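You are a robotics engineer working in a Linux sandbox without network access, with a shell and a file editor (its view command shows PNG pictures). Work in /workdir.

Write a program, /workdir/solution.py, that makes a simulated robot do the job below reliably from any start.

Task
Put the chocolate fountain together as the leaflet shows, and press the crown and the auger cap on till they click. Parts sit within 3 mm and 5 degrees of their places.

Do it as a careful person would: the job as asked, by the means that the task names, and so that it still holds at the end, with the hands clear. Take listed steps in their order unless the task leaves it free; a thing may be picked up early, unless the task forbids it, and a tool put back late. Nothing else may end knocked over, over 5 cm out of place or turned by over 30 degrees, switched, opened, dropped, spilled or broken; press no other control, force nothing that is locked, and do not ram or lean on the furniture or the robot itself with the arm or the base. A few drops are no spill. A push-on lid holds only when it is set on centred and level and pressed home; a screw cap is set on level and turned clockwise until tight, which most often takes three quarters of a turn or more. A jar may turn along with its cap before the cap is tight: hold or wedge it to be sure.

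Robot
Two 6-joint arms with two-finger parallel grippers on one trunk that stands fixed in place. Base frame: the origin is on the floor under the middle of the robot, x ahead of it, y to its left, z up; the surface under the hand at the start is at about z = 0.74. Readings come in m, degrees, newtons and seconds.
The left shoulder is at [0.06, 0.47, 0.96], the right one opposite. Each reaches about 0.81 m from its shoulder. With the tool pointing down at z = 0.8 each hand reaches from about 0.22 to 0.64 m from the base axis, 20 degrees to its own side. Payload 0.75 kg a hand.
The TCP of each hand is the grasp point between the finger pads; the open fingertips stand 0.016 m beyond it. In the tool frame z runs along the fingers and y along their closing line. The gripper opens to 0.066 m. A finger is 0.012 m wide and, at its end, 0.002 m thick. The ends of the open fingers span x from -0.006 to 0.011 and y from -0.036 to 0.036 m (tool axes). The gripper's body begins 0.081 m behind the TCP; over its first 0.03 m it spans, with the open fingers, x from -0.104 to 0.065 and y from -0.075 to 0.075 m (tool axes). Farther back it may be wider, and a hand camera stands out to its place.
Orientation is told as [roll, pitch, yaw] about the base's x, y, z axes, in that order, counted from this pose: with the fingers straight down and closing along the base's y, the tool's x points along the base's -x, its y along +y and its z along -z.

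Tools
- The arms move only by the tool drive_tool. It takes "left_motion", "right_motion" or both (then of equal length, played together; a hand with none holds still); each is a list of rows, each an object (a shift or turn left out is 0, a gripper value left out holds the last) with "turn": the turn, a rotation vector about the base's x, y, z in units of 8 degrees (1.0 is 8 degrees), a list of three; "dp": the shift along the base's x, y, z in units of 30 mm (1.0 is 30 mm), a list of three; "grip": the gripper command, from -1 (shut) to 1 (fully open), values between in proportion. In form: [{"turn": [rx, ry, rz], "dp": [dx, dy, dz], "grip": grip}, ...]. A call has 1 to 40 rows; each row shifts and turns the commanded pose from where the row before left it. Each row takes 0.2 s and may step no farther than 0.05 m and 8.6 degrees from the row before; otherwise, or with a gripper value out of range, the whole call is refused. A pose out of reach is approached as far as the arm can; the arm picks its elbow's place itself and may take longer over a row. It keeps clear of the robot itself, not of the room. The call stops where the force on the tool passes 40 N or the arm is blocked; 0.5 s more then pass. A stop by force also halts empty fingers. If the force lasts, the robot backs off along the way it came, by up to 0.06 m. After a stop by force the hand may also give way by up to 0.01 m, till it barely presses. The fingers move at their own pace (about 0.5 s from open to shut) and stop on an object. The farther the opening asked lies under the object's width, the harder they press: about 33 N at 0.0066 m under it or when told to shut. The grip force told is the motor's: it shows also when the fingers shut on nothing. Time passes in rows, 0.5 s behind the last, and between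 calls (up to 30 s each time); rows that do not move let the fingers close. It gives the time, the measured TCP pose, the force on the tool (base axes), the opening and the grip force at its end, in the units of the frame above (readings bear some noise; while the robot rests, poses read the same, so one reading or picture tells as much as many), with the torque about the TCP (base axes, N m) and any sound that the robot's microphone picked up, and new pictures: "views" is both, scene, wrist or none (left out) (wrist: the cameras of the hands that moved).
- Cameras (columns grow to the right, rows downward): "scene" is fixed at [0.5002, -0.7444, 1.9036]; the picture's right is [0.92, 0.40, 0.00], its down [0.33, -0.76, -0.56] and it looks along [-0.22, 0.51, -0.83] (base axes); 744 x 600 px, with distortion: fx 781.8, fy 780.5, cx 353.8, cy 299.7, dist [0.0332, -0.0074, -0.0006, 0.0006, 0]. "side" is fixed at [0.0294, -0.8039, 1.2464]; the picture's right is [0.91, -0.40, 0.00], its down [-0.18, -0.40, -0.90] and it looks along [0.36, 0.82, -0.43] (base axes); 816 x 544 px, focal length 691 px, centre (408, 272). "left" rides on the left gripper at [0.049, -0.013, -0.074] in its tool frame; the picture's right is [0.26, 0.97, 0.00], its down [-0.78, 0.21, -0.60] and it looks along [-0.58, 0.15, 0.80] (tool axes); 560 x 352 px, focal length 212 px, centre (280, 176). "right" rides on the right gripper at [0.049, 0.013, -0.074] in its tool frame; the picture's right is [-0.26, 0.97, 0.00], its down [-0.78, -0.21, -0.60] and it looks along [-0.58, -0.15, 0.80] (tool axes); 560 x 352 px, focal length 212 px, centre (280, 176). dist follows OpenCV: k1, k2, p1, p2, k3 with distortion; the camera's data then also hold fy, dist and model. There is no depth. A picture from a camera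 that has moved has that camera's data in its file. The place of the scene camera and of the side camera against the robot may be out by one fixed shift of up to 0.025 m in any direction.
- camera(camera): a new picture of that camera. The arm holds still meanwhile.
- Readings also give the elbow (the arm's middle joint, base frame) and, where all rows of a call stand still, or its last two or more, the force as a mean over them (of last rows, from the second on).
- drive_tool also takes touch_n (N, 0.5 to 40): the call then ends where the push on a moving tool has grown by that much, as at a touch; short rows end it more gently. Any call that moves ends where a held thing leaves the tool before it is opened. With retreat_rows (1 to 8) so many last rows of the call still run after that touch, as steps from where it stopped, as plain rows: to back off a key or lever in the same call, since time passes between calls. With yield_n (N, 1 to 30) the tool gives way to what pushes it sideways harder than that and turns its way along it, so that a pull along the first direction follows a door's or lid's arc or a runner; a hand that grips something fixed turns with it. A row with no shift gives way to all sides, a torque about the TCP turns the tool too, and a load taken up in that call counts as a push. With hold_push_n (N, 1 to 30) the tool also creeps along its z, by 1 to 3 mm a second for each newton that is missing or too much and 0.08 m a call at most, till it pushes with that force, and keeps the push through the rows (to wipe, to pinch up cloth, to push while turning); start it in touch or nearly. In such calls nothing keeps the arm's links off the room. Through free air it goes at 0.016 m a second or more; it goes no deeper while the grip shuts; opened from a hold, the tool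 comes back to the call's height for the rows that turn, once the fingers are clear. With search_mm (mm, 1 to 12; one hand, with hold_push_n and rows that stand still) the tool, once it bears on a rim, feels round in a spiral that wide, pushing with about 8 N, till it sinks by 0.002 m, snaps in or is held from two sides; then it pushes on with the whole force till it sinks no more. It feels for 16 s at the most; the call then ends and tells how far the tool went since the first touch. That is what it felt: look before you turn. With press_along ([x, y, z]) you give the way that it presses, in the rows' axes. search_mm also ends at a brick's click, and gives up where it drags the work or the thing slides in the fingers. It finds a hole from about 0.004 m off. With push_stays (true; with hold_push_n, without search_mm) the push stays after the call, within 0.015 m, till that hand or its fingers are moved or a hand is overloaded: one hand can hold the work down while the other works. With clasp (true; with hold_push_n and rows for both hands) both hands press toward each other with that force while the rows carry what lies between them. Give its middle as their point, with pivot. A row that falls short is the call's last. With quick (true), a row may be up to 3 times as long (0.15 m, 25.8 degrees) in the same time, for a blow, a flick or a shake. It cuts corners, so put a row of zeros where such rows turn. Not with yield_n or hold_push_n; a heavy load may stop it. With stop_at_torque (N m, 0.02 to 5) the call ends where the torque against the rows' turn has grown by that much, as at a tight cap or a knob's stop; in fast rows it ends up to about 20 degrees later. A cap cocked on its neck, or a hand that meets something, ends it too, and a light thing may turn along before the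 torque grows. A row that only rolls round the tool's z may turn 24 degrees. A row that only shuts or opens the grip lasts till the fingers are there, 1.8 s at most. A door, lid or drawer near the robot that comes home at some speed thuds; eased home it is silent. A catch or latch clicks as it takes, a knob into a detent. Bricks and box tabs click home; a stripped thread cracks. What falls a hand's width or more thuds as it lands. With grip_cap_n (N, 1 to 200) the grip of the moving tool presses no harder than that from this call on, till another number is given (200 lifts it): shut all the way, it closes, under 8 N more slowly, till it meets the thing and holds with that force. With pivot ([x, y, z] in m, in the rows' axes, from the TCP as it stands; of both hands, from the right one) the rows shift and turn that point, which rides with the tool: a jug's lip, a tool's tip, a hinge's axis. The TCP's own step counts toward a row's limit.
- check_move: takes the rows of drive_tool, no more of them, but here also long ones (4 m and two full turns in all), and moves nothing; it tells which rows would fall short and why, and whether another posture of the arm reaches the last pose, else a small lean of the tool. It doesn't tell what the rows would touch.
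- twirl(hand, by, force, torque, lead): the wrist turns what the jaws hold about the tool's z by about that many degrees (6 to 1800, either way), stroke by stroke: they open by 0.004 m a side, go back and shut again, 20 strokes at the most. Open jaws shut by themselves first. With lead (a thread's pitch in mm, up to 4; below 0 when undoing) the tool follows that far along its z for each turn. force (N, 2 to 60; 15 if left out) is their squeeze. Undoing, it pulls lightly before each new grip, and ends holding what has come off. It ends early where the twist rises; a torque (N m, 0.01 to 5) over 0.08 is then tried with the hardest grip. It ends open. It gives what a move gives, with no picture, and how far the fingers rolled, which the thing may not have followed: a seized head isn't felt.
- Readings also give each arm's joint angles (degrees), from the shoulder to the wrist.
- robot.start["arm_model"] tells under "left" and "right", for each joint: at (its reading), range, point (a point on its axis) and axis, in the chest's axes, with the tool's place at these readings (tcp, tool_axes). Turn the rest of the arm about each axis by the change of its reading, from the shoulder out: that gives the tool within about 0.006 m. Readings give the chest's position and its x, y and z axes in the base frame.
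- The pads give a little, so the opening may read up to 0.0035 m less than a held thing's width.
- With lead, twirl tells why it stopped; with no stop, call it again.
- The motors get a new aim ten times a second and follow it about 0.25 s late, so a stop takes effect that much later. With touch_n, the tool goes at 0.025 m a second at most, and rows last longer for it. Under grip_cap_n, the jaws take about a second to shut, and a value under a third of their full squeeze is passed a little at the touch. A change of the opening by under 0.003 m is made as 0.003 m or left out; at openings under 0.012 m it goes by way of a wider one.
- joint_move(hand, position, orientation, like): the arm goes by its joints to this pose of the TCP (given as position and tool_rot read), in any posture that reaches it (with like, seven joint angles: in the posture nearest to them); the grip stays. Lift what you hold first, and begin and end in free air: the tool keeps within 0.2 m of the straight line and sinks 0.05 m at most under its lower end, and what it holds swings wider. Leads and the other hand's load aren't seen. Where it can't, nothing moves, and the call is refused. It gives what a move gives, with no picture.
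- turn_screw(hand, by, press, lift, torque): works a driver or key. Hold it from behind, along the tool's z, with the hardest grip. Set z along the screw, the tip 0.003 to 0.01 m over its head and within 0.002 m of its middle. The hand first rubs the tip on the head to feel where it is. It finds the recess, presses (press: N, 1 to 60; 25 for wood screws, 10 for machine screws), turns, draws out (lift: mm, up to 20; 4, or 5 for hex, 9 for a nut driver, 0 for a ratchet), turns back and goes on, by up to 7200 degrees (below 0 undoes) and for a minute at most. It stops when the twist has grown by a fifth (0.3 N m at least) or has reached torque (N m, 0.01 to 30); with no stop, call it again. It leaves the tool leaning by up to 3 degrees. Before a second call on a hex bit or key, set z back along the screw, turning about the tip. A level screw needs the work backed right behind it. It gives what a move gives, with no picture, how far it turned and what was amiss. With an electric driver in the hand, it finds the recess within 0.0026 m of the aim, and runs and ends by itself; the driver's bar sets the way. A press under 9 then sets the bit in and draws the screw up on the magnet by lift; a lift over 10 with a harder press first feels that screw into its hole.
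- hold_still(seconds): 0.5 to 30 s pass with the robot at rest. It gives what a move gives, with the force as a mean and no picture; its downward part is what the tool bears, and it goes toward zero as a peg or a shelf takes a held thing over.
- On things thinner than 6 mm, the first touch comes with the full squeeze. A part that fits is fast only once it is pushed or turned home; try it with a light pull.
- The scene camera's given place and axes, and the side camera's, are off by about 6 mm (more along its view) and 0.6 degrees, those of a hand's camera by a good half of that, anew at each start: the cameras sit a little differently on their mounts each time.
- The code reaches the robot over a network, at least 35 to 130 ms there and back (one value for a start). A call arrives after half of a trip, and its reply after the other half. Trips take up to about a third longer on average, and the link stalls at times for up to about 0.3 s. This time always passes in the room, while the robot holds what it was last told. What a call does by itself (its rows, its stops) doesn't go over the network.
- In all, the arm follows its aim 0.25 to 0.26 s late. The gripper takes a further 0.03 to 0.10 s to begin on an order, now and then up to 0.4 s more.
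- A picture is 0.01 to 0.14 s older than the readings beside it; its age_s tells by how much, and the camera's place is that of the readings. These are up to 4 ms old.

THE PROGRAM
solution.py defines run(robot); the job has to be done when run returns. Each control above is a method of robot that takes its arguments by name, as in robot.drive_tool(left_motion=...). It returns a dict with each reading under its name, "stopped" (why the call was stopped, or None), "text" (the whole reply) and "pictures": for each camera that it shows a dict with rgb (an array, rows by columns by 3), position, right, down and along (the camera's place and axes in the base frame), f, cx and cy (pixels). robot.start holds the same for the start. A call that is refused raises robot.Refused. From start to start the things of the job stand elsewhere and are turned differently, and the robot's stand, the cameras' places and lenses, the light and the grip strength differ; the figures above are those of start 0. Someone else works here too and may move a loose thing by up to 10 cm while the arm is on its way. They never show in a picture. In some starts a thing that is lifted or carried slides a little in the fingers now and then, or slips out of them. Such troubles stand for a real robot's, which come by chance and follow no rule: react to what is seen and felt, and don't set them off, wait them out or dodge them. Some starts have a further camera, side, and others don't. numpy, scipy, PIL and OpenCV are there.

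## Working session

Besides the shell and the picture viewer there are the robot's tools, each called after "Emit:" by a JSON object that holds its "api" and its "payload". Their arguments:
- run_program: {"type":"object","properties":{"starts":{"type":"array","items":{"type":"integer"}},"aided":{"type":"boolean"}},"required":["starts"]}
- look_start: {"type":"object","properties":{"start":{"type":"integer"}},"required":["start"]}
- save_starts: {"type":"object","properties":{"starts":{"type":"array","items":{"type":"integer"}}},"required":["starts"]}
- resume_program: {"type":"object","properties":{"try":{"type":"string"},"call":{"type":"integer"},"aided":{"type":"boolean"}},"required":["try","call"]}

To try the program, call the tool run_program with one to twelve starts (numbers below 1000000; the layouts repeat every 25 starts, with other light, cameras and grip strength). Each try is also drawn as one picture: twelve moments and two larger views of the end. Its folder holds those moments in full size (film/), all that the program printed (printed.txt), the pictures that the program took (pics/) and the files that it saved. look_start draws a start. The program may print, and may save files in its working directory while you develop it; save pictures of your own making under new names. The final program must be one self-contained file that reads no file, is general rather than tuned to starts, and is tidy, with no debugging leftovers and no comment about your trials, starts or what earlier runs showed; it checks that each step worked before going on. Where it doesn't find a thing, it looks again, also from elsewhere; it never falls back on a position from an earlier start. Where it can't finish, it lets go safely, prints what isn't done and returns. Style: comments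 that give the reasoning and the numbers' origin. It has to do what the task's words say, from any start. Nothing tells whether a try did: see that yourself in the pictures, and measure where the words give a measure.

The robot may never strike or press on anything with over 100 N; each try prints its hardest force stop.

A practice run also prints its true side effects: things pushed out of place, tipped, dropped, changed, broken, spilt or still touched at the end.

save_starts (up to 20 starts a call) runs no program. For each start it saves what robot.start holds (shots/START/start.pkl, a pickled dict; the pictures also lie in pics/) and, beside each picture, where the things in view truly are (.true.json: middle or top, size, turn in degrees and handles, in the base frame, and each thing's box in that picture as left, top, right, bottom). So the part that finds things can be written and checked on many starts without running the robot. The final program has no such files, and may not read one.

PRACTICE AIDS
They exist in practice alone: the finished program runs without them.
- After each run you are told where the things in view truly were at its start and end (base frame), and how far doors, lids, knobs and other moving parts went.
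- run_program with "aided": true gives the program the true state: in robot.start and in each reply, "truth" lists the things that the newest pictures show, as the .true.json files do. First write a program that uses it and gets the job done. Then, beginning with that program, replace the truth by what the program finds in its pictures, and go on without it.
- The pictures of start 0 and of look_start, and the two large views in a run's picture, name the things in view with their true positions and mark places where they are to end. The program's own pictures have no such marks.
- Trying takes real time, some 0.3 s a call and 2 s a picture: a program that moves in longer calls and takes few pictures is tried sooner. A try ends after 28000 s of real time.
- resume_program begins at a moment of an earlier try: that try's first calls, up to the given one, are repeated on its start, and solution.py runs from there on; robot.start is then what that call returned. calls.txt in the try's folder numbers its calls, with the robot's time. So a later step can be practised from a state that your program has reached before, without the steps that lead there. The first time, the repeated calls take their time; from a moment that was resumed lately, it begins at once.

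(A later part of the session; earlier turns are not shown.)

```bash
cd /workdir; cat src/a_head.py src/b_fit.py src/c_model.py
```

```text
"""Put a chocolate fountain together with two soft, loosely calibrated arms.

The bores have a millimetre of play or less, while the hands are several
millimetres and degrees from where they are read.  So everything is measured
with the hands' cameras: the parts' outlines are fitted to the pictures, and
the same fits keep the joints' offsets up to date.

1. Both hands look over the table for the base and the loose parts.
2. For each step of the leaflet the roomiest grasp is planned; a part that is
   in the way is moved first.  The part is looked at again just before the
   fingers close, and once more in the hand.
3. One hand threads the part onto its guide and lowers it to its seat while
   the other one watches from the side.  Both check that it sits there.
4. The crown and the cap are pressed until the microphone hears them click.

A step that fails raises Trouble.  The hands are then cleared, the table is
looked over again, and the step begins anew.

Lengths are in metres and angles in radians unless a comment says otherwise.
"""

from collections import namedtuple
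from contextlib import suppress
from itertools import product

import cv2
import numpy as np
from scipy.linalg import block_diag
from scipy.spatial import ConvexHull, cKDTree
from scipy.spatial.transform import Rotation

MM = 1e-3
DEG = np.pi / 180
UP = np.array([0.0, 0.0, 1.0])


def unit(v):
    return v / np.linalg.norm(v, axis=-1, keepdims=True)


def rot(vector):
    """Rotation matrix of a rotation vector."""
    return cv2.Rodrigues(np.asarray(vector, float))[0]


def rotvec(matrix):
    return Rotation.from_matrix(matrix).as_rotvec()


def rot_x(a):
    return rot([a, 0, 0])


def rot_y(a):
    return rot([0, a, 0])


def rot_z(a):
    return rot([0, 0, a])


# ---------------------------------------------------------------------------
# Fitting shapes to pictures
# ---------------------------------------------------------------------------

class Frame:
    """A pose relative to a parent frame (or the world) that a fit may move.

    `spread` says how far: six standard deviations (shift, then turn, in the
    parent's axes) or their covariance.  Without it the frame stays as it is.
    """

    def __init__(self, R=None, t=(0, 0, 0), parent=None, spread=None, shape=None):
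        self.R = np.eye(3) if R is None else np.array(R, float)
        self.t = np.array(t, float)
        self.parent, self.shape = parent, shape
        self.expect(spread)

    def expect(self, spread):
        """Take the present pose as the expected one."""
        self.R0, self.t0, self.cov = self.R.copy(), self.t.copy(), None
        if spread is not None:
            spread = np.asarray(spread, float)
            self.cov = np.diag(spread ** 2) if spread.ndim == 1 else spread

    def offset(self):
        return np.r_[self.t - self.t0, rotvec(self.R @ self.R0.T)]

    def world(self):
        if self.parent is None:
            return self.R, self.t
        R, t = self.parent.world()
        return R @ self.R, R @ self.t + t

    def chain(self):
        return [self] + (self.parent.chain() if self.parent else [])


class Turned:
    """A solid of revolution about z.

    The profile lists (radius, height) in mm, up the outside and down the
    inside.  A third entry of 0 marks a corner that shows no line of its own.
    """

    SPIN = 1e-4   # how far a fit may turn it about its axis, which doesn't show

    def __init__(self, profile):
        self.rz = np.array([p[:2] for p in profile], float) * MM
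        self.sharp = np.array([len(p) < 3 for p in profile])
        self.side = np.diff(self.rz, axis=0)
        self.normal = unit(np.c_[self.side[:, 1], -self.side[:, 0]])
        self.radius, self.height = self.rz.max(axis=0)
        self.middle, self.bound = self.height / 2 * UP, np.hypot(self.radius, self.height / 2)

    def edges(self, eye, step):
        """Points, about a step apart, and tangents of the rims and outlines that face the eye."""
        rho, bearing = np.hypot(eye[0], eye[1]), np.arctan2(eye[1], eye[0])
        r, z = self.rz.T
        last = len(self.side) - 1
        count = np.where(r > 0, np.clip(2 * np.pi * r / step, 12, 140), 0).astype(int)
        corner = np.repeat(np.arange(len(r)), count)
        phi = np.concatenate([np.arange(n) * 2 * np.pi / max(n, 1) for n in count])
        to_eye = np.c_[rho * np.cos(phi) - r[corner], eye[2] - z[corner]]
        before = (self.normal[np.clip(corner - 1, 0, last)] * to_eye).sum(1) > 0
        after = (self.normal[np.clip(corner, 0, last)] * to_eye).sum(1) > 0
        keep = (before != after) | (self.sharp[corner] & before)
        rims = keep.sum()
        where, phi = [corner[keep].astype(float)], [phi[keep]]   # each point's place along the profile, and round it
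        for i, (n_r, n_z) in enumerate(self.normal):
            if n_r > 0.05:
                grazing = (r[i] - n_z / n_r * (eye[2] - z[i])) / max(rho, 1e-6)
                if abs(grazing) < 1:
                    n = int(np.clip(np.linalg.norm(self.side[i]) / step, 1, 40))
                    where.append(np.tile(i + (np.arange(n) + 0.5) / n, 2))
                    phi.append(np.repeat([np.arccos(grazing), -np.arccos(grazing)], n))
        where, phi = np.concatenate(where), np.concatenate(phi) + bearing
        index = np.arange(len(r))
        c, s, radius = np.cos(phi), np.sin(phi), np.interp(where, index, r)
        points = np.c_[radius * c, radius * s, np.interp(where, index, z)]
        side = self.side[np.minimum(where.astype(int), last)]
        tangents = unit(np.c_[side[:, 0] * c, side[:, 0] * s, side[:, 1]])
        tangents[:rims] = np.c_[-s, c, 0 * c][:rims]
        return points, tangents

    def hides(self, eye, points, margin=1.5 * MM):
        """Whether the way from the eye to each point meets the surface: a quadratic for each cone of the profile."""
        ray = points - eye
        end = (1 - margin / np.linalg.norm(ray, axis=1))[:, None]
        n_r, n_z = self.normal.T
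        k0 = (self.normal * self.rz[:-1]).sum(1) - n_z * eye[2]
        k1 = -n_z * ray[:, 2:]
        flat_a, flat_b = (ray[:, :2] ** 2).sum(1)[:, None], (ray[:, :2] @ eye[:2])[:, None]
        flat_c = eye[:2] @ eye[:2]
        a = n_r ** 2 * flat_a - k1 ** 2
        b = n_r ** 2 * flat_b - k0 * k1
        disc = b * b - a * (n_r ** 2 * flat_c - k0 ** 2)
        disc = np.where(abs(n_r) < 1e-9, 0, disc)
        root = np.sqrt(np.maximum(disc, 0))
        a = np.where(abs(a) < 1e-18, 1e-18, a)
        hit = np.zeros(len(points), bool)
        for s in ((-b - root) / a, (-b + root) / a):
            d_r = np.sqrt(np.maximum(flat_c + s * (2 * flat_b + s * flat_a), 0)) - self.rz[:-1, 0]
            d_z = eye[2] + s * ray[:, 2:] - self.rz[:-1, 1]
            along = (d_r * self.side[:, 0] + d_z * self.side[:, 1]) / (self.side ** 2).sum(1)
            on_cone = abs(d_r * n_r + d_z * n_z) < 1e-5
            hit |= ((disc >= 0) & (s > 0) & (s < end) & (along >= 0) & (along <= 1) & on_cone).any(1)
        return hit


class Screw(Turned):
    """A turned core with a thin right-handed flight round it: its radius, first and last height, pitch (mm)."""

    SPIN, THICKNESS = 0.5, 1.6 * MM

    def __init__(self, profile, radius, low, high, pitch):
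        super().__init__(profile)
        self.radius, self.low, self.high, self.pitch = np.multiply([radius, low, high, pitch], MM)

    def edges(self, eye, step):
        points, tangents = super().edges(eye, step)
        turns = (self.high - self.low) / self.pitch
        share = np.linspace(0, turns, int(turns * np.clip(2 * np.pi * self.radius / step, 10, 40)))
        c, s, z = np.cos(2 * np.pi * share), np.sin(2 * np.pi * share), self.low + self.pitch * share
        # Of the rim's two edges the one that stands out against what lies behind is taken.
        rim = np.c_[self.radius * c, self.radius * s, z]
        outward = np.sign(((eye - rim)[:, :2] * rim[:, :2]).sum(1))
        rim[:, 2] -= outward * np.sign(eye[2] - z) * self.THICKNESS / 2
        along = unit(np.c_[-s, c, 0 * z + self.pitch / (2 * np.pi * self.radius)])
        return np.vstack([points, rim]), np.vstack([tangents, along])

    def hides(self, eye, points, margin=1.5 * MM):
        """The flight hides a point if the way there gets from one of its turns into the next."""
        ray = points - eye
        a, b = (ray[:, :2] ** 2).sum(1) + 1e-12, ray[:, :2] @ eye[:2]
        root = np.sqrt(np.maximum(b * b - a * (eye[:2] @ eye[:2] - self.radius ** 2), 0))
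        end = 1 - 2 * margin / np.linalg.norm(ray, axis=1)
        enter, leave = np.clip((-b - root) / a, 0, end), np.clip((-b + root) / a, 0, end)
        way = eye + np.linspace(enter, leave, 5)[..., None] * ray
        turn = np.unwrap(np.arctan2(way[..., 1], way[..., 0]), axis=0) / (2 * np.pi)
        layer = np.floor((way[..., 2] - self.low) / self.pitch - turn)
        within = (way[1:, :, 2] + way[:-1, :, 2] > 2 * self.low) & (way[1:, :, 2] + way[:-1, :, 2] < 2 * self.high)
        return super().hides(eye, points, margin) | ((layer[1:] != layer[:-1]) & within).any(0)


class Block:
    """A convex solid that hides what lies behind it, with some straight edges to fit."""

    def __init__(self, corners, lines=()):
        self.corners = np.array(corners, float) * MM
        self.planes = ConvexHull(self.corners).equations
        self.middle = self.corners.mean(0)
        self.bound = np.linalg.norm(self.corners - self.middle, axis=1).max()
        self.lines = np.array(lines, float).reshape(-1, 2, 3) * MM

    def edges(self, eye, step):
        points, tangents = [np.zeros((0, 3))], [np.zeros((0, 3))]
        for a, b in self.lines:
            share = np.linspace(0.12, 0.88, int(np.clip(np.linalg.norm(b - a) / step, 8, 30)))   # the corners are round
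            points.append(a + share[:, None] * (b - a))
            tangents.append(np.tile(unit(b - a), (len(share), 1)))
        return np.vstack(points), np.vstack(tangents)

    def hides(self, eye, points, margin=0.5 * MM):
        """Whether the way from the eye to each point passes within the margin of the solid."""
        outside = self.planes[:, :3] @ eye + self.planes[:, 3] - margin
        rate = (points - eye) @ self.planes[:, :3].T
        cross = -outside / np.where(abs(rate) < 1e-12, 1e-12, rate)
        enter = np.where(rate < 0, cross, 0).max(1)
        leave = np.where(rate >= 0, cross, 1).min(1)
        return np.maximum(enter, 0) < np.minimum(leave, 1)


class View:
    """A picture and the frame of its camera (x right, y down, z along the view)."""

    def __init__(self, picture, frame=None):
        self.rgb = np.asarray(picture["rgb"], np.float32) / 255
        self.focal = np.array([picture["f"], picture.get("fy", picture["f"])], float)
        self.centre = np.array([picture["cx"], picture["cy"]], float) - 0.5   # pixel centres are whole numbers
        self.dist = picture.get("dist")
        axes = np.array([picture[k] for k in ("right", "down", "along")], float).T
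        self.frame = frame or Frame(Rotation.from_matrix(axes).as_matrix(), picture["position"])
        self.size = np.array(self.rgb.shape[1::-1])
        self.fingers, self.cache = [], {}

    def project(self, points):
        """Pixels of world points; what is behind the camera lands far outside."""
        R, t = self.frame.world()
        local = (points - t) @ R
        xy = local[..., :2] / np.maximum(local[..., 2:], 1e-3)
        if self.dist is not None:
            square = np.minimum((xy ** 2).sum(-1, keepdims=True), 1)
            xy = xy * (1 + square * (self.dist[0] + square * self.dist[1]))
        return np.where(local[..., 2:] > 0.01, xy * self.focal + self.centre, -1e4)

    def inside(self, pixels, border=2):
        return ((pixels >= border) & (pixels <= self.size - 1 - border)).all(-1)

    def sample(self, pixels, image=None):
        """Colours (or the values of another image of this size) at an array of pixels."""
        image = self.rgb if image is None else image
        flat = np.asarray(pixels, np.float32).reshape(-1, 2)
        grid = np.resize(flat, (len(flat) // 1024 + 1, 1024, 2))
        values = cv2.remap(image, grid, None, cv2.INTER_LINEAR, borderMode=cv2.BORDER_REPLICATE)
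        return values.reshape((-1,) + image.shape[2:])[:len(flat)].reshape(pixels.shape[:-1] + image.shape[2:])

    def gradients(self, blur):
        """Products of the colour gradients (xx, xy, yy), relative to the brightness."""
        if blur not in self.cache:
            smooth = cv2.GaussianBlur(self.rgb, (0, 0), blur)
            level = 0.25 + smooth.mean(2, keepdims=True)
            x, y = (cv2.Sobel(smooth, -1, i, 1 - i, scale=1 / 8) / level for i in (1, 0))
            self.cache[blur] = np.dstack([(x * x).mean(2), (x * y).mean(2), (y * y).mean(2)])
        return self.cache[blur]

    def clear(self, points, bodies=()):
        """Which of these points neither the bodies nor the camera's own fingers hide."""
        eye = self.frame.world()[1]
        rays, seen = unit(points - eye), np.ones(len(points), bool)
        for body in self.fingers + list(bodies):
            R, t = body.world()
            middle = t + R @ body.shape.middle - eye
            near = seen & (middle @ middle - (rays @ middle) ** 2 < (body.shape.bound + MM) ** 2)
            if near.any():
                seen[near] = ~body.shape.hides(R.T @ (eye - t), (points[near] - t) @ R)
        return seen

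    def outline(self, body, others, spacing=3.0):
        """The edge points of a body that this view shows, so many pixels apart, and their normals in the picture."""
        R, t = body.world()
        eye = self.frame.world()[1]
        step = spacing * np.linalg.norm(eye - t) / self.focal[0]
        points, tangents = body.shape.edges(R.T @ (eye - t), step)
        points, tangents = points @ R.T + t, tangents @ R.T
        keep = self.inside(self.project(points), 3)
        others = [other for other in others if other is not body or isinstance(body.shape, Turned)]
        keep[keep] = self.clear(points[keep], others)
        points, tangents = points[keep], tangents[keep]
        along = unit(self.project(points + 1e-5 * tangents) - self.project(points) + 1e-12)
        return points, np.c_[along[:, 1], -along[:, 0]]

    def contrast(self, pixels, normals, reach):
        """How fast the colour changes across each edge, every half pixel from -reach to reach."""
        offsets = np.arange(-2 * reach - 5, 2 * reach + 6) / 2
        lines = pixels[:, None] + offsets[:, None] * normals[:, None]
        sideways = 1.2 * np.c_[-normals[:, 1], normals[:, 0]][:, None]
        colour = sum(self.sample(lines + k * sideways) for k in (-1, 0, 1)) / 3
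        slope = (3 * (colour[:, 4:-2] - colour[:, 2:-4]) + 2.5 * (colour[:, 5:-1] - colour[:, 1:-5])
                 + (colour[:, 6:] - colour[:, :-6])) / 11
        # Relative to the brightness, so that edges in the shade count as much as those in the light.
        level = 0.25 + colour.mean(axis=(1, 2))[:, None]
        return offsets[3:-3], np.sqrt((slope ** 2).mean(2)) / level

    def nearest_edges(self, pixels, normals, reach):
        """For each point the offset of the likeliest picture edge, and how clear it is (0 to 1)."""
        offsets, contrast = self.contrast(pixels, normals, int(np.ceil(reach)))
        before, middle, after = contrast[:, :-2], contrast[:, 1:-1], contrast[:, 2:]
        peak = (middle >= before) & (middle > after)
        merit = peak * np.sqrt(middle) * np.exp(-(offsets[1:-1] / reach) ** 2)
        best = np.arange(len(pixels)), merit.argmax(1)
        a, b, c = before[best], middle[best], after[best]
        offset = offsets[1:-1][best[1]] + 0.25 * (a - c) / np.minimum(a - 2 * b + c, -1e-9) * peak[best]
        # Grain and wood figure stay under 0.012; from 0.04 on an edge is beyond doubt.
        return offset, peak[best] * np.clip((b - 0.012) / 0.028, 0, 1)


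def best_shift(views, body, others, shifts, blur=1.2):
    """The one of these world shifts that lays the body's edges best on the views' edges, and how well."""
    total, count = np.zeros(len(shifts)), 0
    for view in views:
        points, normals = view.outline(body, [body] + list(others), spacing=4.0)
        if len(points):
            pixels = view.project(points + shifts[:, None])
            xx, xy, yy = np.moveaxis(view.sample(pixels, view.gradients(blur)), -1, 0)
            n_x, n_y = normals.T
            crosswise = np.sqrt(np.maximum(xx * n_x ** 2 + 2 * xy * n_x * n_y + yy * n_y ** 2, 0))
            lengthwise = np.sqrt(np.maximum(xx + yy - crosswise ** 2, 0))
            clear = np.maximum(crosswise - 1.5 * lengthwise, 0)   # an edge that runs another way doesn't count
            total += (view.inside(pixels) * clear / (clear + 0.04 / blur)).sum(1)
            count += len(points)
    best = total.argmax()
    return shifts[best], total[best] / max(count, 1)


def lattice(*axes):
    """All combinations of steps along some axes, each given as (direction, half width, step)."""
    shifts = np.zeros((1, 3))
    for direction, half, step in axes:
        n = int(round(half / step))
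        shifts = (shifts[:, None] + np.outer(np.arange(-n, n + 1) * step, direction)).reshape(-1, 3)
    return shifts


def across(half, step):
    """Level shifts in a square."""
    return lattice(([1, 0, 0], half, step), ([0, 1, 0], half, step))


class Fit:
    """Moves the free frames until the bodies' edges lie on the edges in the views.

    `reaches` are the search widths in pixels, from coarse to fine; `blocks`
    are further bodies that only hide things.  `tied` names frames that err
    together, with their joint covariance.  A body may look larger or smaller
    than its distance makes it by about the share `size_doubt`.
    """

    PIXEL_NOISE = 1.0   # neighbouring points share their errors, so more than one point's own scatter

    def __init__(self, views, bodies, blocks=(), reaches=(6, 4, 3, 2, 1.5, 1.5), tied=((), np.eye(0)), size_doubt=0.03):
        self.views, self.bodies, self.blocks, self.size_doubt = views, list(bodies), list(blocks), size_doubt
        self.free, spreads = list(tied[0]), [tied[1]]
        for frame in [f for end in self.bodies + [v.frame for v in views] for f in end.chain()]:
            if frame.cov is not None and frame not in self.free:
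                self.free.append(frame)
                spreads.append(frame.cov)
        self.prior = np.linalg.inv(block_diag(*spreads))
        self.farther = {}   # by view and body: the share by which the body looks farther off than it is
        for reach in reaches:
            self.match(reach)
            self.solve(reach)

    def match(self, reach):
        self.matches = []
        for view in self.views:
            for body in self.bodies:
                points, normals = view.outline(body, self.bodies + self.blocks)
                if len(points):
                    R, t = body.world()
                    ray = t + R @ body.shape.middle - view.frame.world()[1]
                    pixels = view.project(points + self.farther.setdefault((view, body), 0.0) * ray)
                    offset, clear = view.nearest_edges(pixels, normals, reach)
                    self.matches.append(dict(view=view, body=body, points=points, normals=normals, ray=ray,
                                             offset=offset, clear=clear))

    def jacobian(self, match):
        """Pixels that each edge point moves along its normal per unit of each free pose value, and of depth."""
        view, points = match["view"], match["points"]
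        R, t = view.frame.world()
        local, n = (points - t) @ R, match["normals"] * view.focal
        slope = np.c_[n, -(n * local[:, :2]).sum(1) / local[:, 2]] / local[:, 2:] @ R.T
        J = np.zeros((len(points), 6 * len(self.free)))
        for i, frame in enumerate(self.free):
            sign = (frame in match["body"].chain()) - (frame in view.frame.chain())
            if sign:
                axes = frame.parent.world()[0] if frame.parent else np.eye(3)
                J[:, 6 * i:6 * i + 6] = sign * np.c_[slope @ axes, np.cross(points - frame.world()[1], slope) @ axes]
        return J, slope @ match["ray"]

    def solve(self, reach):
        """One Gauss-Newton step in which far-off points count for less and less."""
        n, pairs = 6 * len(self.free), [(m["view"], m["body"]) for m in self.matches]
        prior = block_diag(self.prior, np.eye(len(pairs)) / self.size_doubt ** 2)
        pull = -prior @ np.concatenate([f.offset() for f in self.free] + [[self.farther[p] for p in pairs]])
        offset = np.concatenate([[]] + [m["offset"] for m in self.matches])
        clear = np.concatenate([[]] + [m["clear"] for m in self.matches])
        ends = np.cumsum([0] + [len(m["offset"]) for m in self.matches])
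        J, step = np.zeros((len(offset), len(pull))), np.zeros(len(pull))
        for i, m in enumerate(self.matches):
            J[ends[i]:ends[i + 1], :n], J[ends[i]:ends[i + 1], n + i] = self.jacobian(m)
        for width in (0.7, 0.45, 0.3, 0.3):
            weight = clear / (1 + ((offset - J @ step) / (width * reach)) ** 2) ** 2 / self.PIXEL_NOISE ** 2
            normal = prior + J.T @ (weight[:, None] * J)
            step = np.linalg.solve(normal, pull + J.T @ (weight * offset))
        self.cov, rest = np.linalg.inv(normal)[:n, :n], offset - J @ step
        for i, m in enumerate(self.matches):
            m["rest"] = rest[ends[i]:ends[i + 1]]
            self.farther[pairs[i]] += step[n + i]
        for i, frame in enumerate(self.free):
            frame.t = frame.t + step[6 * i:6 * i + 3]
            frame.R = rot(step[6 * i + 3:6 * i + 6]) @ frame.R

    def support(self, bodies=None, view=None):
        """How many edge points found their edge, and their share of those in view."""
        chosen = [m for m in self.matches if m["body"] in (bodies or self.bodies) and view in (None, m["view"])]
        found = sum((m["clear"] * np.exp(-(m["rest"] / 0.8) ** 2)).sum() for m in chosen)
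        return found, found / max(1, sum(len(m["rest"]) for m in chosen))

    def merit(self):
        """For choosing among poses: edges in view that the pictures don't show count against one."""
        return self.support()[0] - 0.3 * sum(len(m["rest"]) for m in self.matches)

    def missed(self, bodies, view):
        """Whether a view that should show much of these bodies matches them no better than by chance."""
        found, share = self.support(bodies, view)
        return share < 0.25 and found > 150 * share


# ---------------------------------------------------------------------------
# The hands and the parts (mm, measured from close pictures)
# ---------------------------------------------------------------------------

SIDE = {"left": -1, "right": 1}

# The finger on the tool's +y side, shut.  Its three straight outlines (the tip
# and the two flanks) tell where the hand's camera sits against the fingers.
FINGER_LINES = np.array([[[9.58, 0, 15.66], [0.54, -0.16, 15.41]],
                         [[-1.1, -0.1, 15.64], [-25.38, 6.61, -51.6]],
                         [[8.15, 2.18, 16.69], [17.81, 22.43, -30.63]]])
FINGER_BLADE = [[9.6, 0, 15.7], [-1.1, 0, 15.7], [8.6, 2.3, 16.3], [-1, 2.3, 16], [-28, 7.4, -59],
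                [17.8, 22.5, -30.6], [18, 4.6, -30.6], [-21, 30, -55], [20, 7.4, -59], [20, 35, -59]]
FINGER_KNUCKLE = [[x, y, z] for y in (6, 36)
                  for x, z in ((18, -35), (27, -45), (28, -54), (21, -60), (21, -85), (-20, -85), (-20, -58))]
FINGER_BLOCKS = {s: (Block(np.multiply(FINGER_BLADE, [1, s, 1]), FINGER_LINES * [1, s, 1]),
                     Block(np.multiply(FINGER_KNUCKLE, [1, s, 1]))) for s in (-1, 1)}


def fingers(tool, opening):
    """The two blades and the two knuckles of a hand at this opening."""
    return [Frame(t=[0, s * opening / 2, 0], parent=tool, shape=FINGER_BLOCKS[s][i]) for i in (0, 1) for s in (-1, 1)]


def tier(bore, *dome):
    """A steel dome with a collar, from its bore and the dome's outline from the rim up."""
    return Turned([(bore, 0, 0), (dome[0], 0), *[(*corner, 0) for corner in dome[1:]],
                   (22.9, 16.1), (22.9, 30), (bore, 30), (bore, 0, 0)])


# Black parts look about 0.2 mm smaller all round than they are.
SHAPES = {
    "base": Turned([(0, 8), (63.2, 8), (61.5, 58, 0), (57, 69.3, 0), (71.6, 69.3), (77.4, 83.4, 0), (81, 90),
                    (75.9, 90), (70, 72.2), (68, 66.1, 0), (14.5, 66.1), (14.5, 76), (12.5, 78), (3.9, 78),
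                    (3.9, 101, 0), (2.9, 102, 0), (0, 102)]),
    "bearing": Turned([(4.6, 0), (13.45, 0), (13.45, 8), (4.6, 8), (4.6, 0)]),
    "auger": Screw([(0, 0), (13.5, 0), (13.5, 18.5), (6.35, 18.5, 0), (6.35, 142.5), (2.9, 142.5, 0), (2.9, 178, 0),
                    (0, 178)], radius=13.25, low=18.15, high=134, pitch=16.94),
    "tower": Turned([(15, 0, 0), (21.9, 0), (21.9, 39.5), (18.1, 39.5), (18.1, 165.5, 0), (15.9, 168, 0), (15, 168),
                     (15, 0, 0)]),
    "large tier": tier(18.4, 56, (54.4, 5.6), (47.4, 11.3), (35.3, 15.2)),
    "medium tier": tier(18.5, 46, (44.5, 6.4), (39.7, 11.5), (31.7, 15.6)),
    "small tier": tier(18.6, 36, (35.2, 6.2), (32.2, 11.8), (28, 15.6)),
    "spacer": Turned([(18.6, 0.6), (23, 0.6), (23, 12), (18.6, 12), (18.6, 0.6)]),
    "crown": Turned([(0, 0), (22.55, 0), (22.55, 13.2, 0), (26.95, 22), (25.4, 22, 0), (21.15, 14.1), (3.75, 14.1),
                     (3.75, 11, 0)]),
    "cap": Turned([(0, 0.2), (8.8, 0.2), (8.8, 15.2, 0), (5.85, 19.8), (0, 19.8)]),
}
```

```bash
cd /workdir; cat src/d_arm.py
```

```text
# ---------------------------------------------------------------------------
# The arms
# ---------------------------------------------------------------------------

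# Lengths and joint ranges as in robot.start["arm_model"]; the ranges less a margin.
# The elbow is straight at 11 degrees, and is kept bent enough to leave 12 mm of reach for the sag.
SHOULDER = np.array([0.06, 0.47, 0.96])
UPPER_ARM, FOREARM, HAND = np.array([0.06, 0.0, 0.30]), 0.30, 0.1998
LOWEST = np.radians([-170, -98, 34, -170, -100, -170])
HIGHEST = np.radians([170, 66, 174, 170, 121, 170])
FINGERS_DOWN = np.diag([-1.0, 1.0, -1.0])
WIDEST = 0.066
TCP = np.zeros(3)
PAD = np.array([4.3, 0, 11]) * MM   # the middle of the fingers' ends, which can close 5 mm over the table
TIP = np.array([9, 0, 16]) * MM     # their lowest corner when the hand is tilted
FLANK = np.array([11.5, 0, 5]) * MM   # on their underside, which is level at a tilt of 80 degrees
LEVEL = np.zeros(3)                 # the attitude with the fingers straight down


class Trouble(Exception):
    """A step has not worked; the message says what was seen or felt."""


class Refusal(Trouble):
    """The robot has refused a call, and nothing has moved."""


def forward(shoulder, q):
    """Axes and place of the tool at these joint angles, and its Jacobian."""
    upper = rot_z(q[0]) @ rot_y(q[1])
    fore = upper @ rot_y(q[2] - np.pi / 2)
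    wrist_axes = fore @ rot_x(q[3]) @ rot_y(q[4])
    elbow = shoulder + upper @ UPPER_ARM
    wrist = elbow + fore[:, 0] * FOREARM
    tcp = wrist + wrist_axes[:, 0] * HAND
    axes = np.array([UP, upper[:, 1], upper[:, 1], fore[:, 0], wrist_axes[:, 1], wrist_axes[:, 0]])
    levers = tcp - np.array([shoulder, shoulder, elbow, wrist, wrist, wrist])
    return wrist_axes @ rot_x(q[5]) @ rot_y(np.pi / 2), tcp, np.vstack([np.cross(axes, levers).T, axes.T])


def backward(shoulder, target, attitude, point=TCP):
    """Joint angles that bring a point of the tool to the target, and whether they are well within reach.

    The attitude is (tilt, roll, yaw): the fingers point `tilt` above straight
    down and `yaw` to the left of straight away from the shoulder.  Without
    yaw the forearm stays unrolled, so the wrist can straighten without a flip.
    """
    tilt, roll, yaw = attitude
    axes = rot_z(yaw) @ rot_y(-tilt) @ FINGERS_DOWN @ rot_z(roll)
    x, y, _ = target - shoulder
    aside = (axes @ point)[1] / np.hypot(x, y)
    axes = rot_z(np.arctan2(y, x) - np.arcsin(np.clip(aside, -1, 1))) @ axes
    x, y, up = target - axes @ (point + HAND * UP) - shoulder
    out, a, b = np.hypot(x, y), np.linalg.norm(UPPER_ARM), FOREARM
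    span = np.clip(np.hypot(out, up), 0.05, a + b - 2 * MM)
    upper = np.arctan2(up, out) + np.arccos((a * a + span * span - b * b) / (2 * a * span))
    fore = np.arctan2(up, out) - np.arccos((b * b + span * span - a * a) / (2 * b * span))
    lean = np.pi / 2 - upper - np.arctan2(UPPER_ARM[0], UPPER_ARM[2])
    q = np.array([np.arctan2(y, x), lean, np.pi / 2 - fore - lean, 0, np.pi / 2 + fore - tilt, roll])
    if yaw:
        W = rot_y(fore) @ rot_z(-q[0]) @ axes @ rot_y(-np.pi / 2)
        q[3:] = np.arctan2(W[1, 0], -W[2, 0]), np.arccos(W[0, 0]), np.arctan2(W[0, 1], W[0, 2])
    in_front = (target - shoulder)[:2] @ [x, y] > 0 and out > 0.13
    return q, bool(in_front and (q > LOWEST).all() and (q < HIGHEST).all())


def straight(path, within=7 * DEG):
    """Whether the wrist is nearly straight somewhere on a path of joint angles.

    There the least turn of the tool takes a wide roll of the forearm, and rows of poses can't be followed.
    """
    bends = np.array(path)[:, 4]
    return bends.min() < within and bends.max() > -within


def upright(axis):
    """The attitude at which this direction of the tool points up."""
    # With the fingers nearly straight down, rolling hardly moves the direction.
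    roll = np.arctan2(axis[1], -axis[0]) if axis[0] < -0.15 else 0.0
    turned = rot_z(roll) @ axis
    return np.arctan2(-turned[0], -turned[2]), roll, 0.0


class Lag:
    """How far each joint comes to rest from its aim: it sags, and friction holds it back.

    Both grow with the weight that the joint bears.  The first guess (degrees)
    is a mean of step responses; a Kalman filter follows the arm at hand.
    """

    SCATTER = np.radians([0.06, 0.1, 0.1, 0.2, 0.2, 0.2])   # of where one and the same move ends

    def __init__(self):
        self.terms = np.radians([[0, 0, 0.13, 0], [0.1, 1.22, 0.27, 0.6], [0.03, 0.33, 0.4, 0],
                                 [0, 0, 0.15, 0], [0.12, 0.3, 0.23, 0], [0, 0, 0.1, 0]])
        self.cov = np.tile(np.eye(4) * (0.08 * DEG) ** 2, (6, 1, 1))

    @staticmethod
    def factors(q, way):
        upper, fore, hand = np.sin(q[1] + 0.2), np.sin(q[1] + q[2]), np.sin(q[1] + q[2] + q[4])
        load = np.array([0, 0.8 * upper + 0.45 * fore + 0.1 * hand, fore + 0.25 * hand, 0, hand, 0])
        return np.c_[np.ones(6), load, -way, -way * abs(load)]

    def expected(self, q, way):
        return (self.factors(q, way) * self.terms).sum(1)

    def learn(self, q, way, lag, joints, travel):
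        """Take in the lag of some joints; the farther the arm has come, the less its past counts."""
        factors, miss = self.factors(q, way), np.clip(lag - self.expected(q, way), -0.8 * DEG, 0.8 * DEG)
        wander = self.SCATTER * (0.45 + min(1, travel / (20 * DEG)))
        for j in range(6):
            self.cov[j] += np.diag(np.r_[wander[j], [0.01 * DEG] * 3] ** 2)
            if joints[j]:
                gain = self.cov[j] @ factors[j] / (factors[j] @ self.cov[j] @ factors[j] + self.SCATTER[j] ** 2)
                self.terms[j] += gain * miss[j]
                self.cov[j] -= np.outer(gain, factors[j] @ self.cov[j])


class Rig:
    """The robot, its newest readings, and whether it has heard a click."""

    # `doubt` is the covariance of both arms' joint offsets and of the base's place.
    # The wrists' offsets make up most of the 2 to 6 degrees that the hands are out.
    FIRST_DOUBT = np.diag(np.r_[np.radians([0.6, 0.6, 0.6, 1.5, 1.5, 2.5] * 2), 10 * MM, 10 * MM, MM] ** 2)

    def __init__(self, robot):
        self.robot, self.reading, self.clicked = robot, dict(robot.start), False
        self.arms = [Arm(self, name) for name in SIDE]
        self.doubt = self.FIRST_DOUBT.copy()

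    def call(self, tool, **arguments):
        try:
            reply = getattr(self.robot, tool)(**arguments)
        except self.robot.Refused as refusal:
            raise Refusal(f"the robot refused a call ({refusal})") from None
        self.reading.update(reply)
        self.clicked |= any(word in str(reply.get("heard")) for word in ("snap", "click"))
        return reply


class Arm:
    """One arm.  All its poses and joint angles are true ones: the readings plus the calibrated offsets."""

    # A fine move begins this far from its end, 12 mm above it, so that friction holds
    # every joint back from the same side each time.
    RUN_UP = np.radians([0.4, -0.8, -0.6, -0.8, 0.7, 0])
    # Turning back by less than a third of a joint's friction isn't worth the jolt.
    LEAST_REVERSAL = np.radians([0.05, 0.28, 0.13, 0.05, 0.08, 0.05])
    SOFTNESS = np.radians([0.3, 0.3, 0.17, 0.5, 0.52, 0.5])   # per N m, from pressing on the table

    def __init__(self, rig, name):
        self.rig, self.name, side = rig, name, SIDE[name]
        self.shoulder = SHOULDER * [1, -side, 1]
        self.mirror = np.array([side, 1, 1, side, 1, side])
        self.offset = self.survey_offset = np.zeros(6)
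        self.lag, self.way = Lag(), np.zeros(6)   # way: the sense in which each joint last turned
        self.run = np.zeros(6)                    # and how far it has turned in that sense
        self.goal = self.joints()                 # where the last move was meant to end
        self.aim = self.joints()                  # the commanded joint angles, as the robot counts them
        self.attitude, self.seen_at = LEVEL, self.joints()
        self.mount = self.find_mount()

    def find_mount(self):
        """Where the camera sits on the hand: the fingers' outlines in the first picture tell."""
        side = SIDE[self.name]
        along, right = unit(np.array([-0.577, -side * 0.153, 0.802])), np.array([-side * 0.256, 0.967, 0])
        right = unit(right - along * (right @ along))
        mount = Frame(np.c_[right, np.cross(along, right), along], [0.0485, side * 0.013, -0.0743],
                      spread=[3.5 * MM] * 3 + [0.25 * DEG] * 3)
        view = View(self.rig.reading["pictures"][self.name], mount)
        lines = FINGER_LINES + [0, self.opening() / 2 / MM, 0]
        tips = Frame(shape=Block(FINGER_BLADE, np.vstack([lines, lines * [1, -1, 1]])))
        tried = []
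        for back in np.arange(-15, 16, 3) * MM:   # the mount is off by about 3.5 mm each way, at times by far more
            mount.R, mount.t = mount.R0, mount.t0 + back * UP
            mount.t = mount.t - best_shift([view], tips, [], across(15 * MM, MM), blur=2.0)[0]
            tried.append((Fit([view], [tips]).support()[0], mount.R, mount.t))
        return max(tried, key=lambda t: t[0])[1:]

    def around(self, bearing, away, z):
        """The place this far from the shoulder, so many degrees from straight ahead towards the other arm."""
        bearing *= DEG * SIDE[self.name]
        return np.r_[self.shoulder[:2] + away * np.array([np.cos(bearing), np.sin(bearing)]), z]

    def recalibrate(self, offset):
        """Take over new offsets.  The aim stays, so it now stands for another goal."""
        self.goal, self.offset = self.goal + offset - self.offset, offset

    def opening(self):
        return self.rig.reading[self.name + "_grip_width"]

    def joints(self):
        """The joint angles; the position reading is finer than theirs and sharpens them."""
        q = np.radians(np.delete(self.rig.reading[self.name + "_joint angles"], 2)) * self.mirror
        _, tcp, J = forward(self.shoulder, q)
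        return q + np.linalg.pinv(J[:3]) @ (self.rig.reading[self.name + "_position"] - tcp) + self.offset

    def pose(self):
        return forward(self.shoulder, self.joints())[:2]

    def where(self, point=TCP):
        R, t = self.pose()
        return t + R @ point

    def meant(self, point=TCP):
        """Where the last move was meant to leave a point of the tool, and in what attitude."""
        R, t, _ = forward(self.shoulder, self.goal)
        return t + R @ point, self.attitude

    def order(self, tool, **arguments):
        """Make a call that moves this arm; if it ends early, go on from where the arm is."""
        reply = self.rig.call(tool, **arguments)
        why = reply.get("stopped") or ("out of reach" in reply["text"] and "out of reach")
        if why:
            self.goal, self.way = self.joints(), np.zeros(6)
            self.aim = self.goal - self.offset
            raise Trouble(f"the {self.name} arm was stopped ({why})")

    def jump(self, aim):
        """Aim at these joint angles by a move of the joints; after this the robot's aim is known exactly."""
        R, t, _ = forward(self.shoulder, aim)
        self.order("joint_move", hand=self.name, position=t.tolist(),
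                   orientation=Rotation.from_matrix(R @ FINGERS_DOWN).as_euler("xyz", degrees=True).tolist(),
                   like=np.insert(np.degrees(aim * self.mirror), 2, 0).tolist())
        self.aim = aim

    def swing(self, place, attitude):
        """Go by the joints through free air, from whatever posture the arm is in."""
        start, end = self.joints(), backward(self.shoulder, place, attitude)[0]
        for self.goal in np.linspace(start, end, 2 + int(abs(end - start).max() / (40 * DEG)))[1:]:
            self.jump(self.goal - self.offset)
        self.attitude, self.way = attitude, np.zeros(6)

    def send(self, rows):
        for first in range(0, len(rows), 40):
            self.order("drive_tool", **{self.name + "_motion": rows[first:first + 40]})

    def drive(self, aims, opening=None):
        """Take the aim through these joint angles."""
        rows = [] if opening is None else [{"grip": float(np.clip(2 * opening / WIDEST - 1, -1, 1))}]
        for aim in aims:
            if straight([self.aim, aim]):
                self.send(rows)
                rows = []
                with suppress(Refusal):   # close to the work the robot may take rows only
                    self.jump(aim)
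                    continue
            (R, t, _), (next_R, next_t, _) = forward(self.shoulder, self.aim), forward(self.shoulder, aim)
            shift, turn = (next_t - t) / 0.03, rotvec(next_R @ R.T) / (8 * DEG)
            # The rows stay within their limits.  And the straighter the elbow, the more force
            # the robot reckons from the torque that speeds it up, so the slower it has to turn.
            haste = abs(aim[2] - self.aim[2]) / (12 * DEG * np.sin(np.clip(aim[2] - 11 * DEG, 0.2, 1.5)))
            parts = 1 + int(max(np.linalg.norm(shift) / 1.4, np.linalg.norm(turn), haste))
            rows += [{"dp": (shift / parts).tolist(), "turn": (turn / parts).tolist()} for _ in range(parts)]
            self.aim = aim
        self.send(rows)

    def follow(self, path, opening=None, free=True):
        """Take the joints along a path, aiming ahead of it by what they are going to lag.

        `free` says that the path ends in free air, so that its end shows the lag.
        """
        start, aim, aims = self.goal, self.aim, []
        for q in path:
            change, way = abs(q - self.goal), np.sign(q - self.goal)
            moves = change > np.where(way == self.way, 0.02 * DEG, self.LEAST_REVERSAL)
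            self.run = np.where(moves, np.where(way == self.way, self.run, 0) + change, self.run)
            self.way, self.goal = np.where(moves, way, self.way), np.where(moves, q, self.goal)
            aim = np.where(moves, q - self.offset - self.lag.expected(q, self.way), aim)
            aims.append(aim)
        self.drive(aims, opening)
        if np.linalg.norm(self.where() - self.meant()[0]) > 0.04:
            self.goal = self.joints()
            raise Trouble(f"the {self.name} arm didn't get to where it was sent")
        if free and abs(self.joints() - self.goal).max() > 7 * DEG:   # the robot has chosen another posture
            self.jump(self.aim)
        elif free:
            self.learn(abs(self.goal - start).max())

    def learn(self, travel=0.0):
        """Note how far those joints lag that have just made a steady move."""
        self.lag.learn(self.goal, self.way, self.joints() - self.offset - self.aim, self.run > 0.35 * DEG, travel)
        self.run = np.zeros(6)

    def line(self, start, end, point=TCP, step=0.025):
        """Joint angles from one (place, attitude) round the shoulder to another, and whether the arm can follow."""
        ends = []
        for place, attitude in (start, end):
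            x, y, _ = place - self.shoulder
            ends.append(np.r_[np.arctan2(y, x), np.hypot(x, y), place[2], attitude])
        change = ends[1] - ends[0]
        length = np.linalg.norm(change[:3] * [max(ends[0][1], ends[1][1]), 1, 1])
        turn = np.hypot(change[3], abs(change[[0, 4, 5]]).sum())
        path, good = [], True
        for share in np.linspace(0, 1, 2 + int(max(length / step, turn / (4.5 * DEG)))):
            bearing, away, z, *attitude = ends[0] + share * change
            place = np.r_[self.shoulder[:2] + away * np.array([np.cos(bearing), np.sin(bearing)]), z]
            q, within = backward(self.shoulder, place, attitude, point)
            good = good and within and (not path or abs(q - path[-1]).max() < 14 * DEG)
            path.append(q)
        return path[1:], good

    def move(self, target, attitude=None, point=TCP, step=0.025, **options):
        """Take a point of the tool to the target, by `step` in each fifth of a second."""
        start = self.meant(point)
        self.attitude = self.attitude if attitude is None else attitude
        self.follow(self.line(start, (target, self.attitude), point, step)[0], **options)

    def shift(self, by):
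        """Move the tool in a straight line without turning it, as far as the arm reaches."""
        q, path = self.goal, []
        R, t, _ = forward(self.shoulder, q)
        for share in np.linspace(0, 1, 2 + int(np.linalg.norm(by) / 0.012))[1:]:
            for _ in range(4):
                now_R, now_t, J = forward(self.shoulder, q)
                miss = np.r_[t + share * by - now_t, rotvec(R @ now_R.T)]
                q = np.clip(q + J.T @ np.linalg.solve(J @ J.T + 0.04 ** 2 * np.eye(6), miss), LOWEST, HIGHEST)
            path.append(q)
        self.follow(path)

    def settle(self, target, attitude, point, aside, above=2 * MM, back=None):
        """Come down onto the target, again and again till the readings put the point this near to it.

        Where there is no room for the usual run-up, it begins straight `back` from the target.
        """
        path = self.line(self.meant(point), (target, attitude), point, 0.012)[0]
        self.attitude, end = attitude, path[-1]
        run_up = self.RUN_UP if back is None else backward(self.shoulder, target + back, attitude, point)[0] - end
        for _ in range(5):
            landing = [end + share * run_up for share in (1, 0.7, 0.45, 0.2, 0)]
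            self.follow([q + run_up for q in path] + landing)
            path, miss = [end], target - self.where(point)
            if np.hypot(miss[0], miss[1]) < aside and abs(miss[2]) < above:
                break

    def push(self, point, most):
        """Press straight down with a point of the tool that is in touch, ever harder till a click; then ease off.

        Each joint is aimed past its angle by what it yields under its share of
        the force.  Were they just aimed lower, the hand would shove sideways
        and tip the work.  The shoulder leads; the others are held where they are.
        """
        touch, rest = self.joints(), self.aim
        R, _, J = forward(self.shoulder, touch)
        yields = -self.SOFTNESS * (J[2] + np.cross(J[3:].T, R @ point)[:, 2])
        correction = np.zeros(6)
        with suppress(Trouble):   # at 40 N the robot stops and eases off by itself
            for force in np.arange(3, most + 1, 3):
                self.drive([rest + force * yields + correction])
                if self.rig.clicked:
                    break
                # Near a straight wrist the forearm's roll wanders without moving the point, and is left alone.
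                correction -= 0.7 * (self.joints() - touch) * [1, 0, 1, np.sin(touch[4]) ** 2, 1, 0]
            self.drive(np.linspace(self.aim, rest, 5)[1:])

    def grip(self, opening):
        self.drive([self.aim] * 2, opening)

    def look(self):
        """A picture from the hand."""
        picture = self.rig.call("camera", camera=self.name)["pictures"][self.name]
        tool = Frame(*self.pose())
        view = View(picture, Frame(*self.mount, parent=tool))
        view.arm, view.tool, view.fingers = self, tool, fingers(tool, self.opening())
        view.read = self.joints() - self.offset
        return view
```

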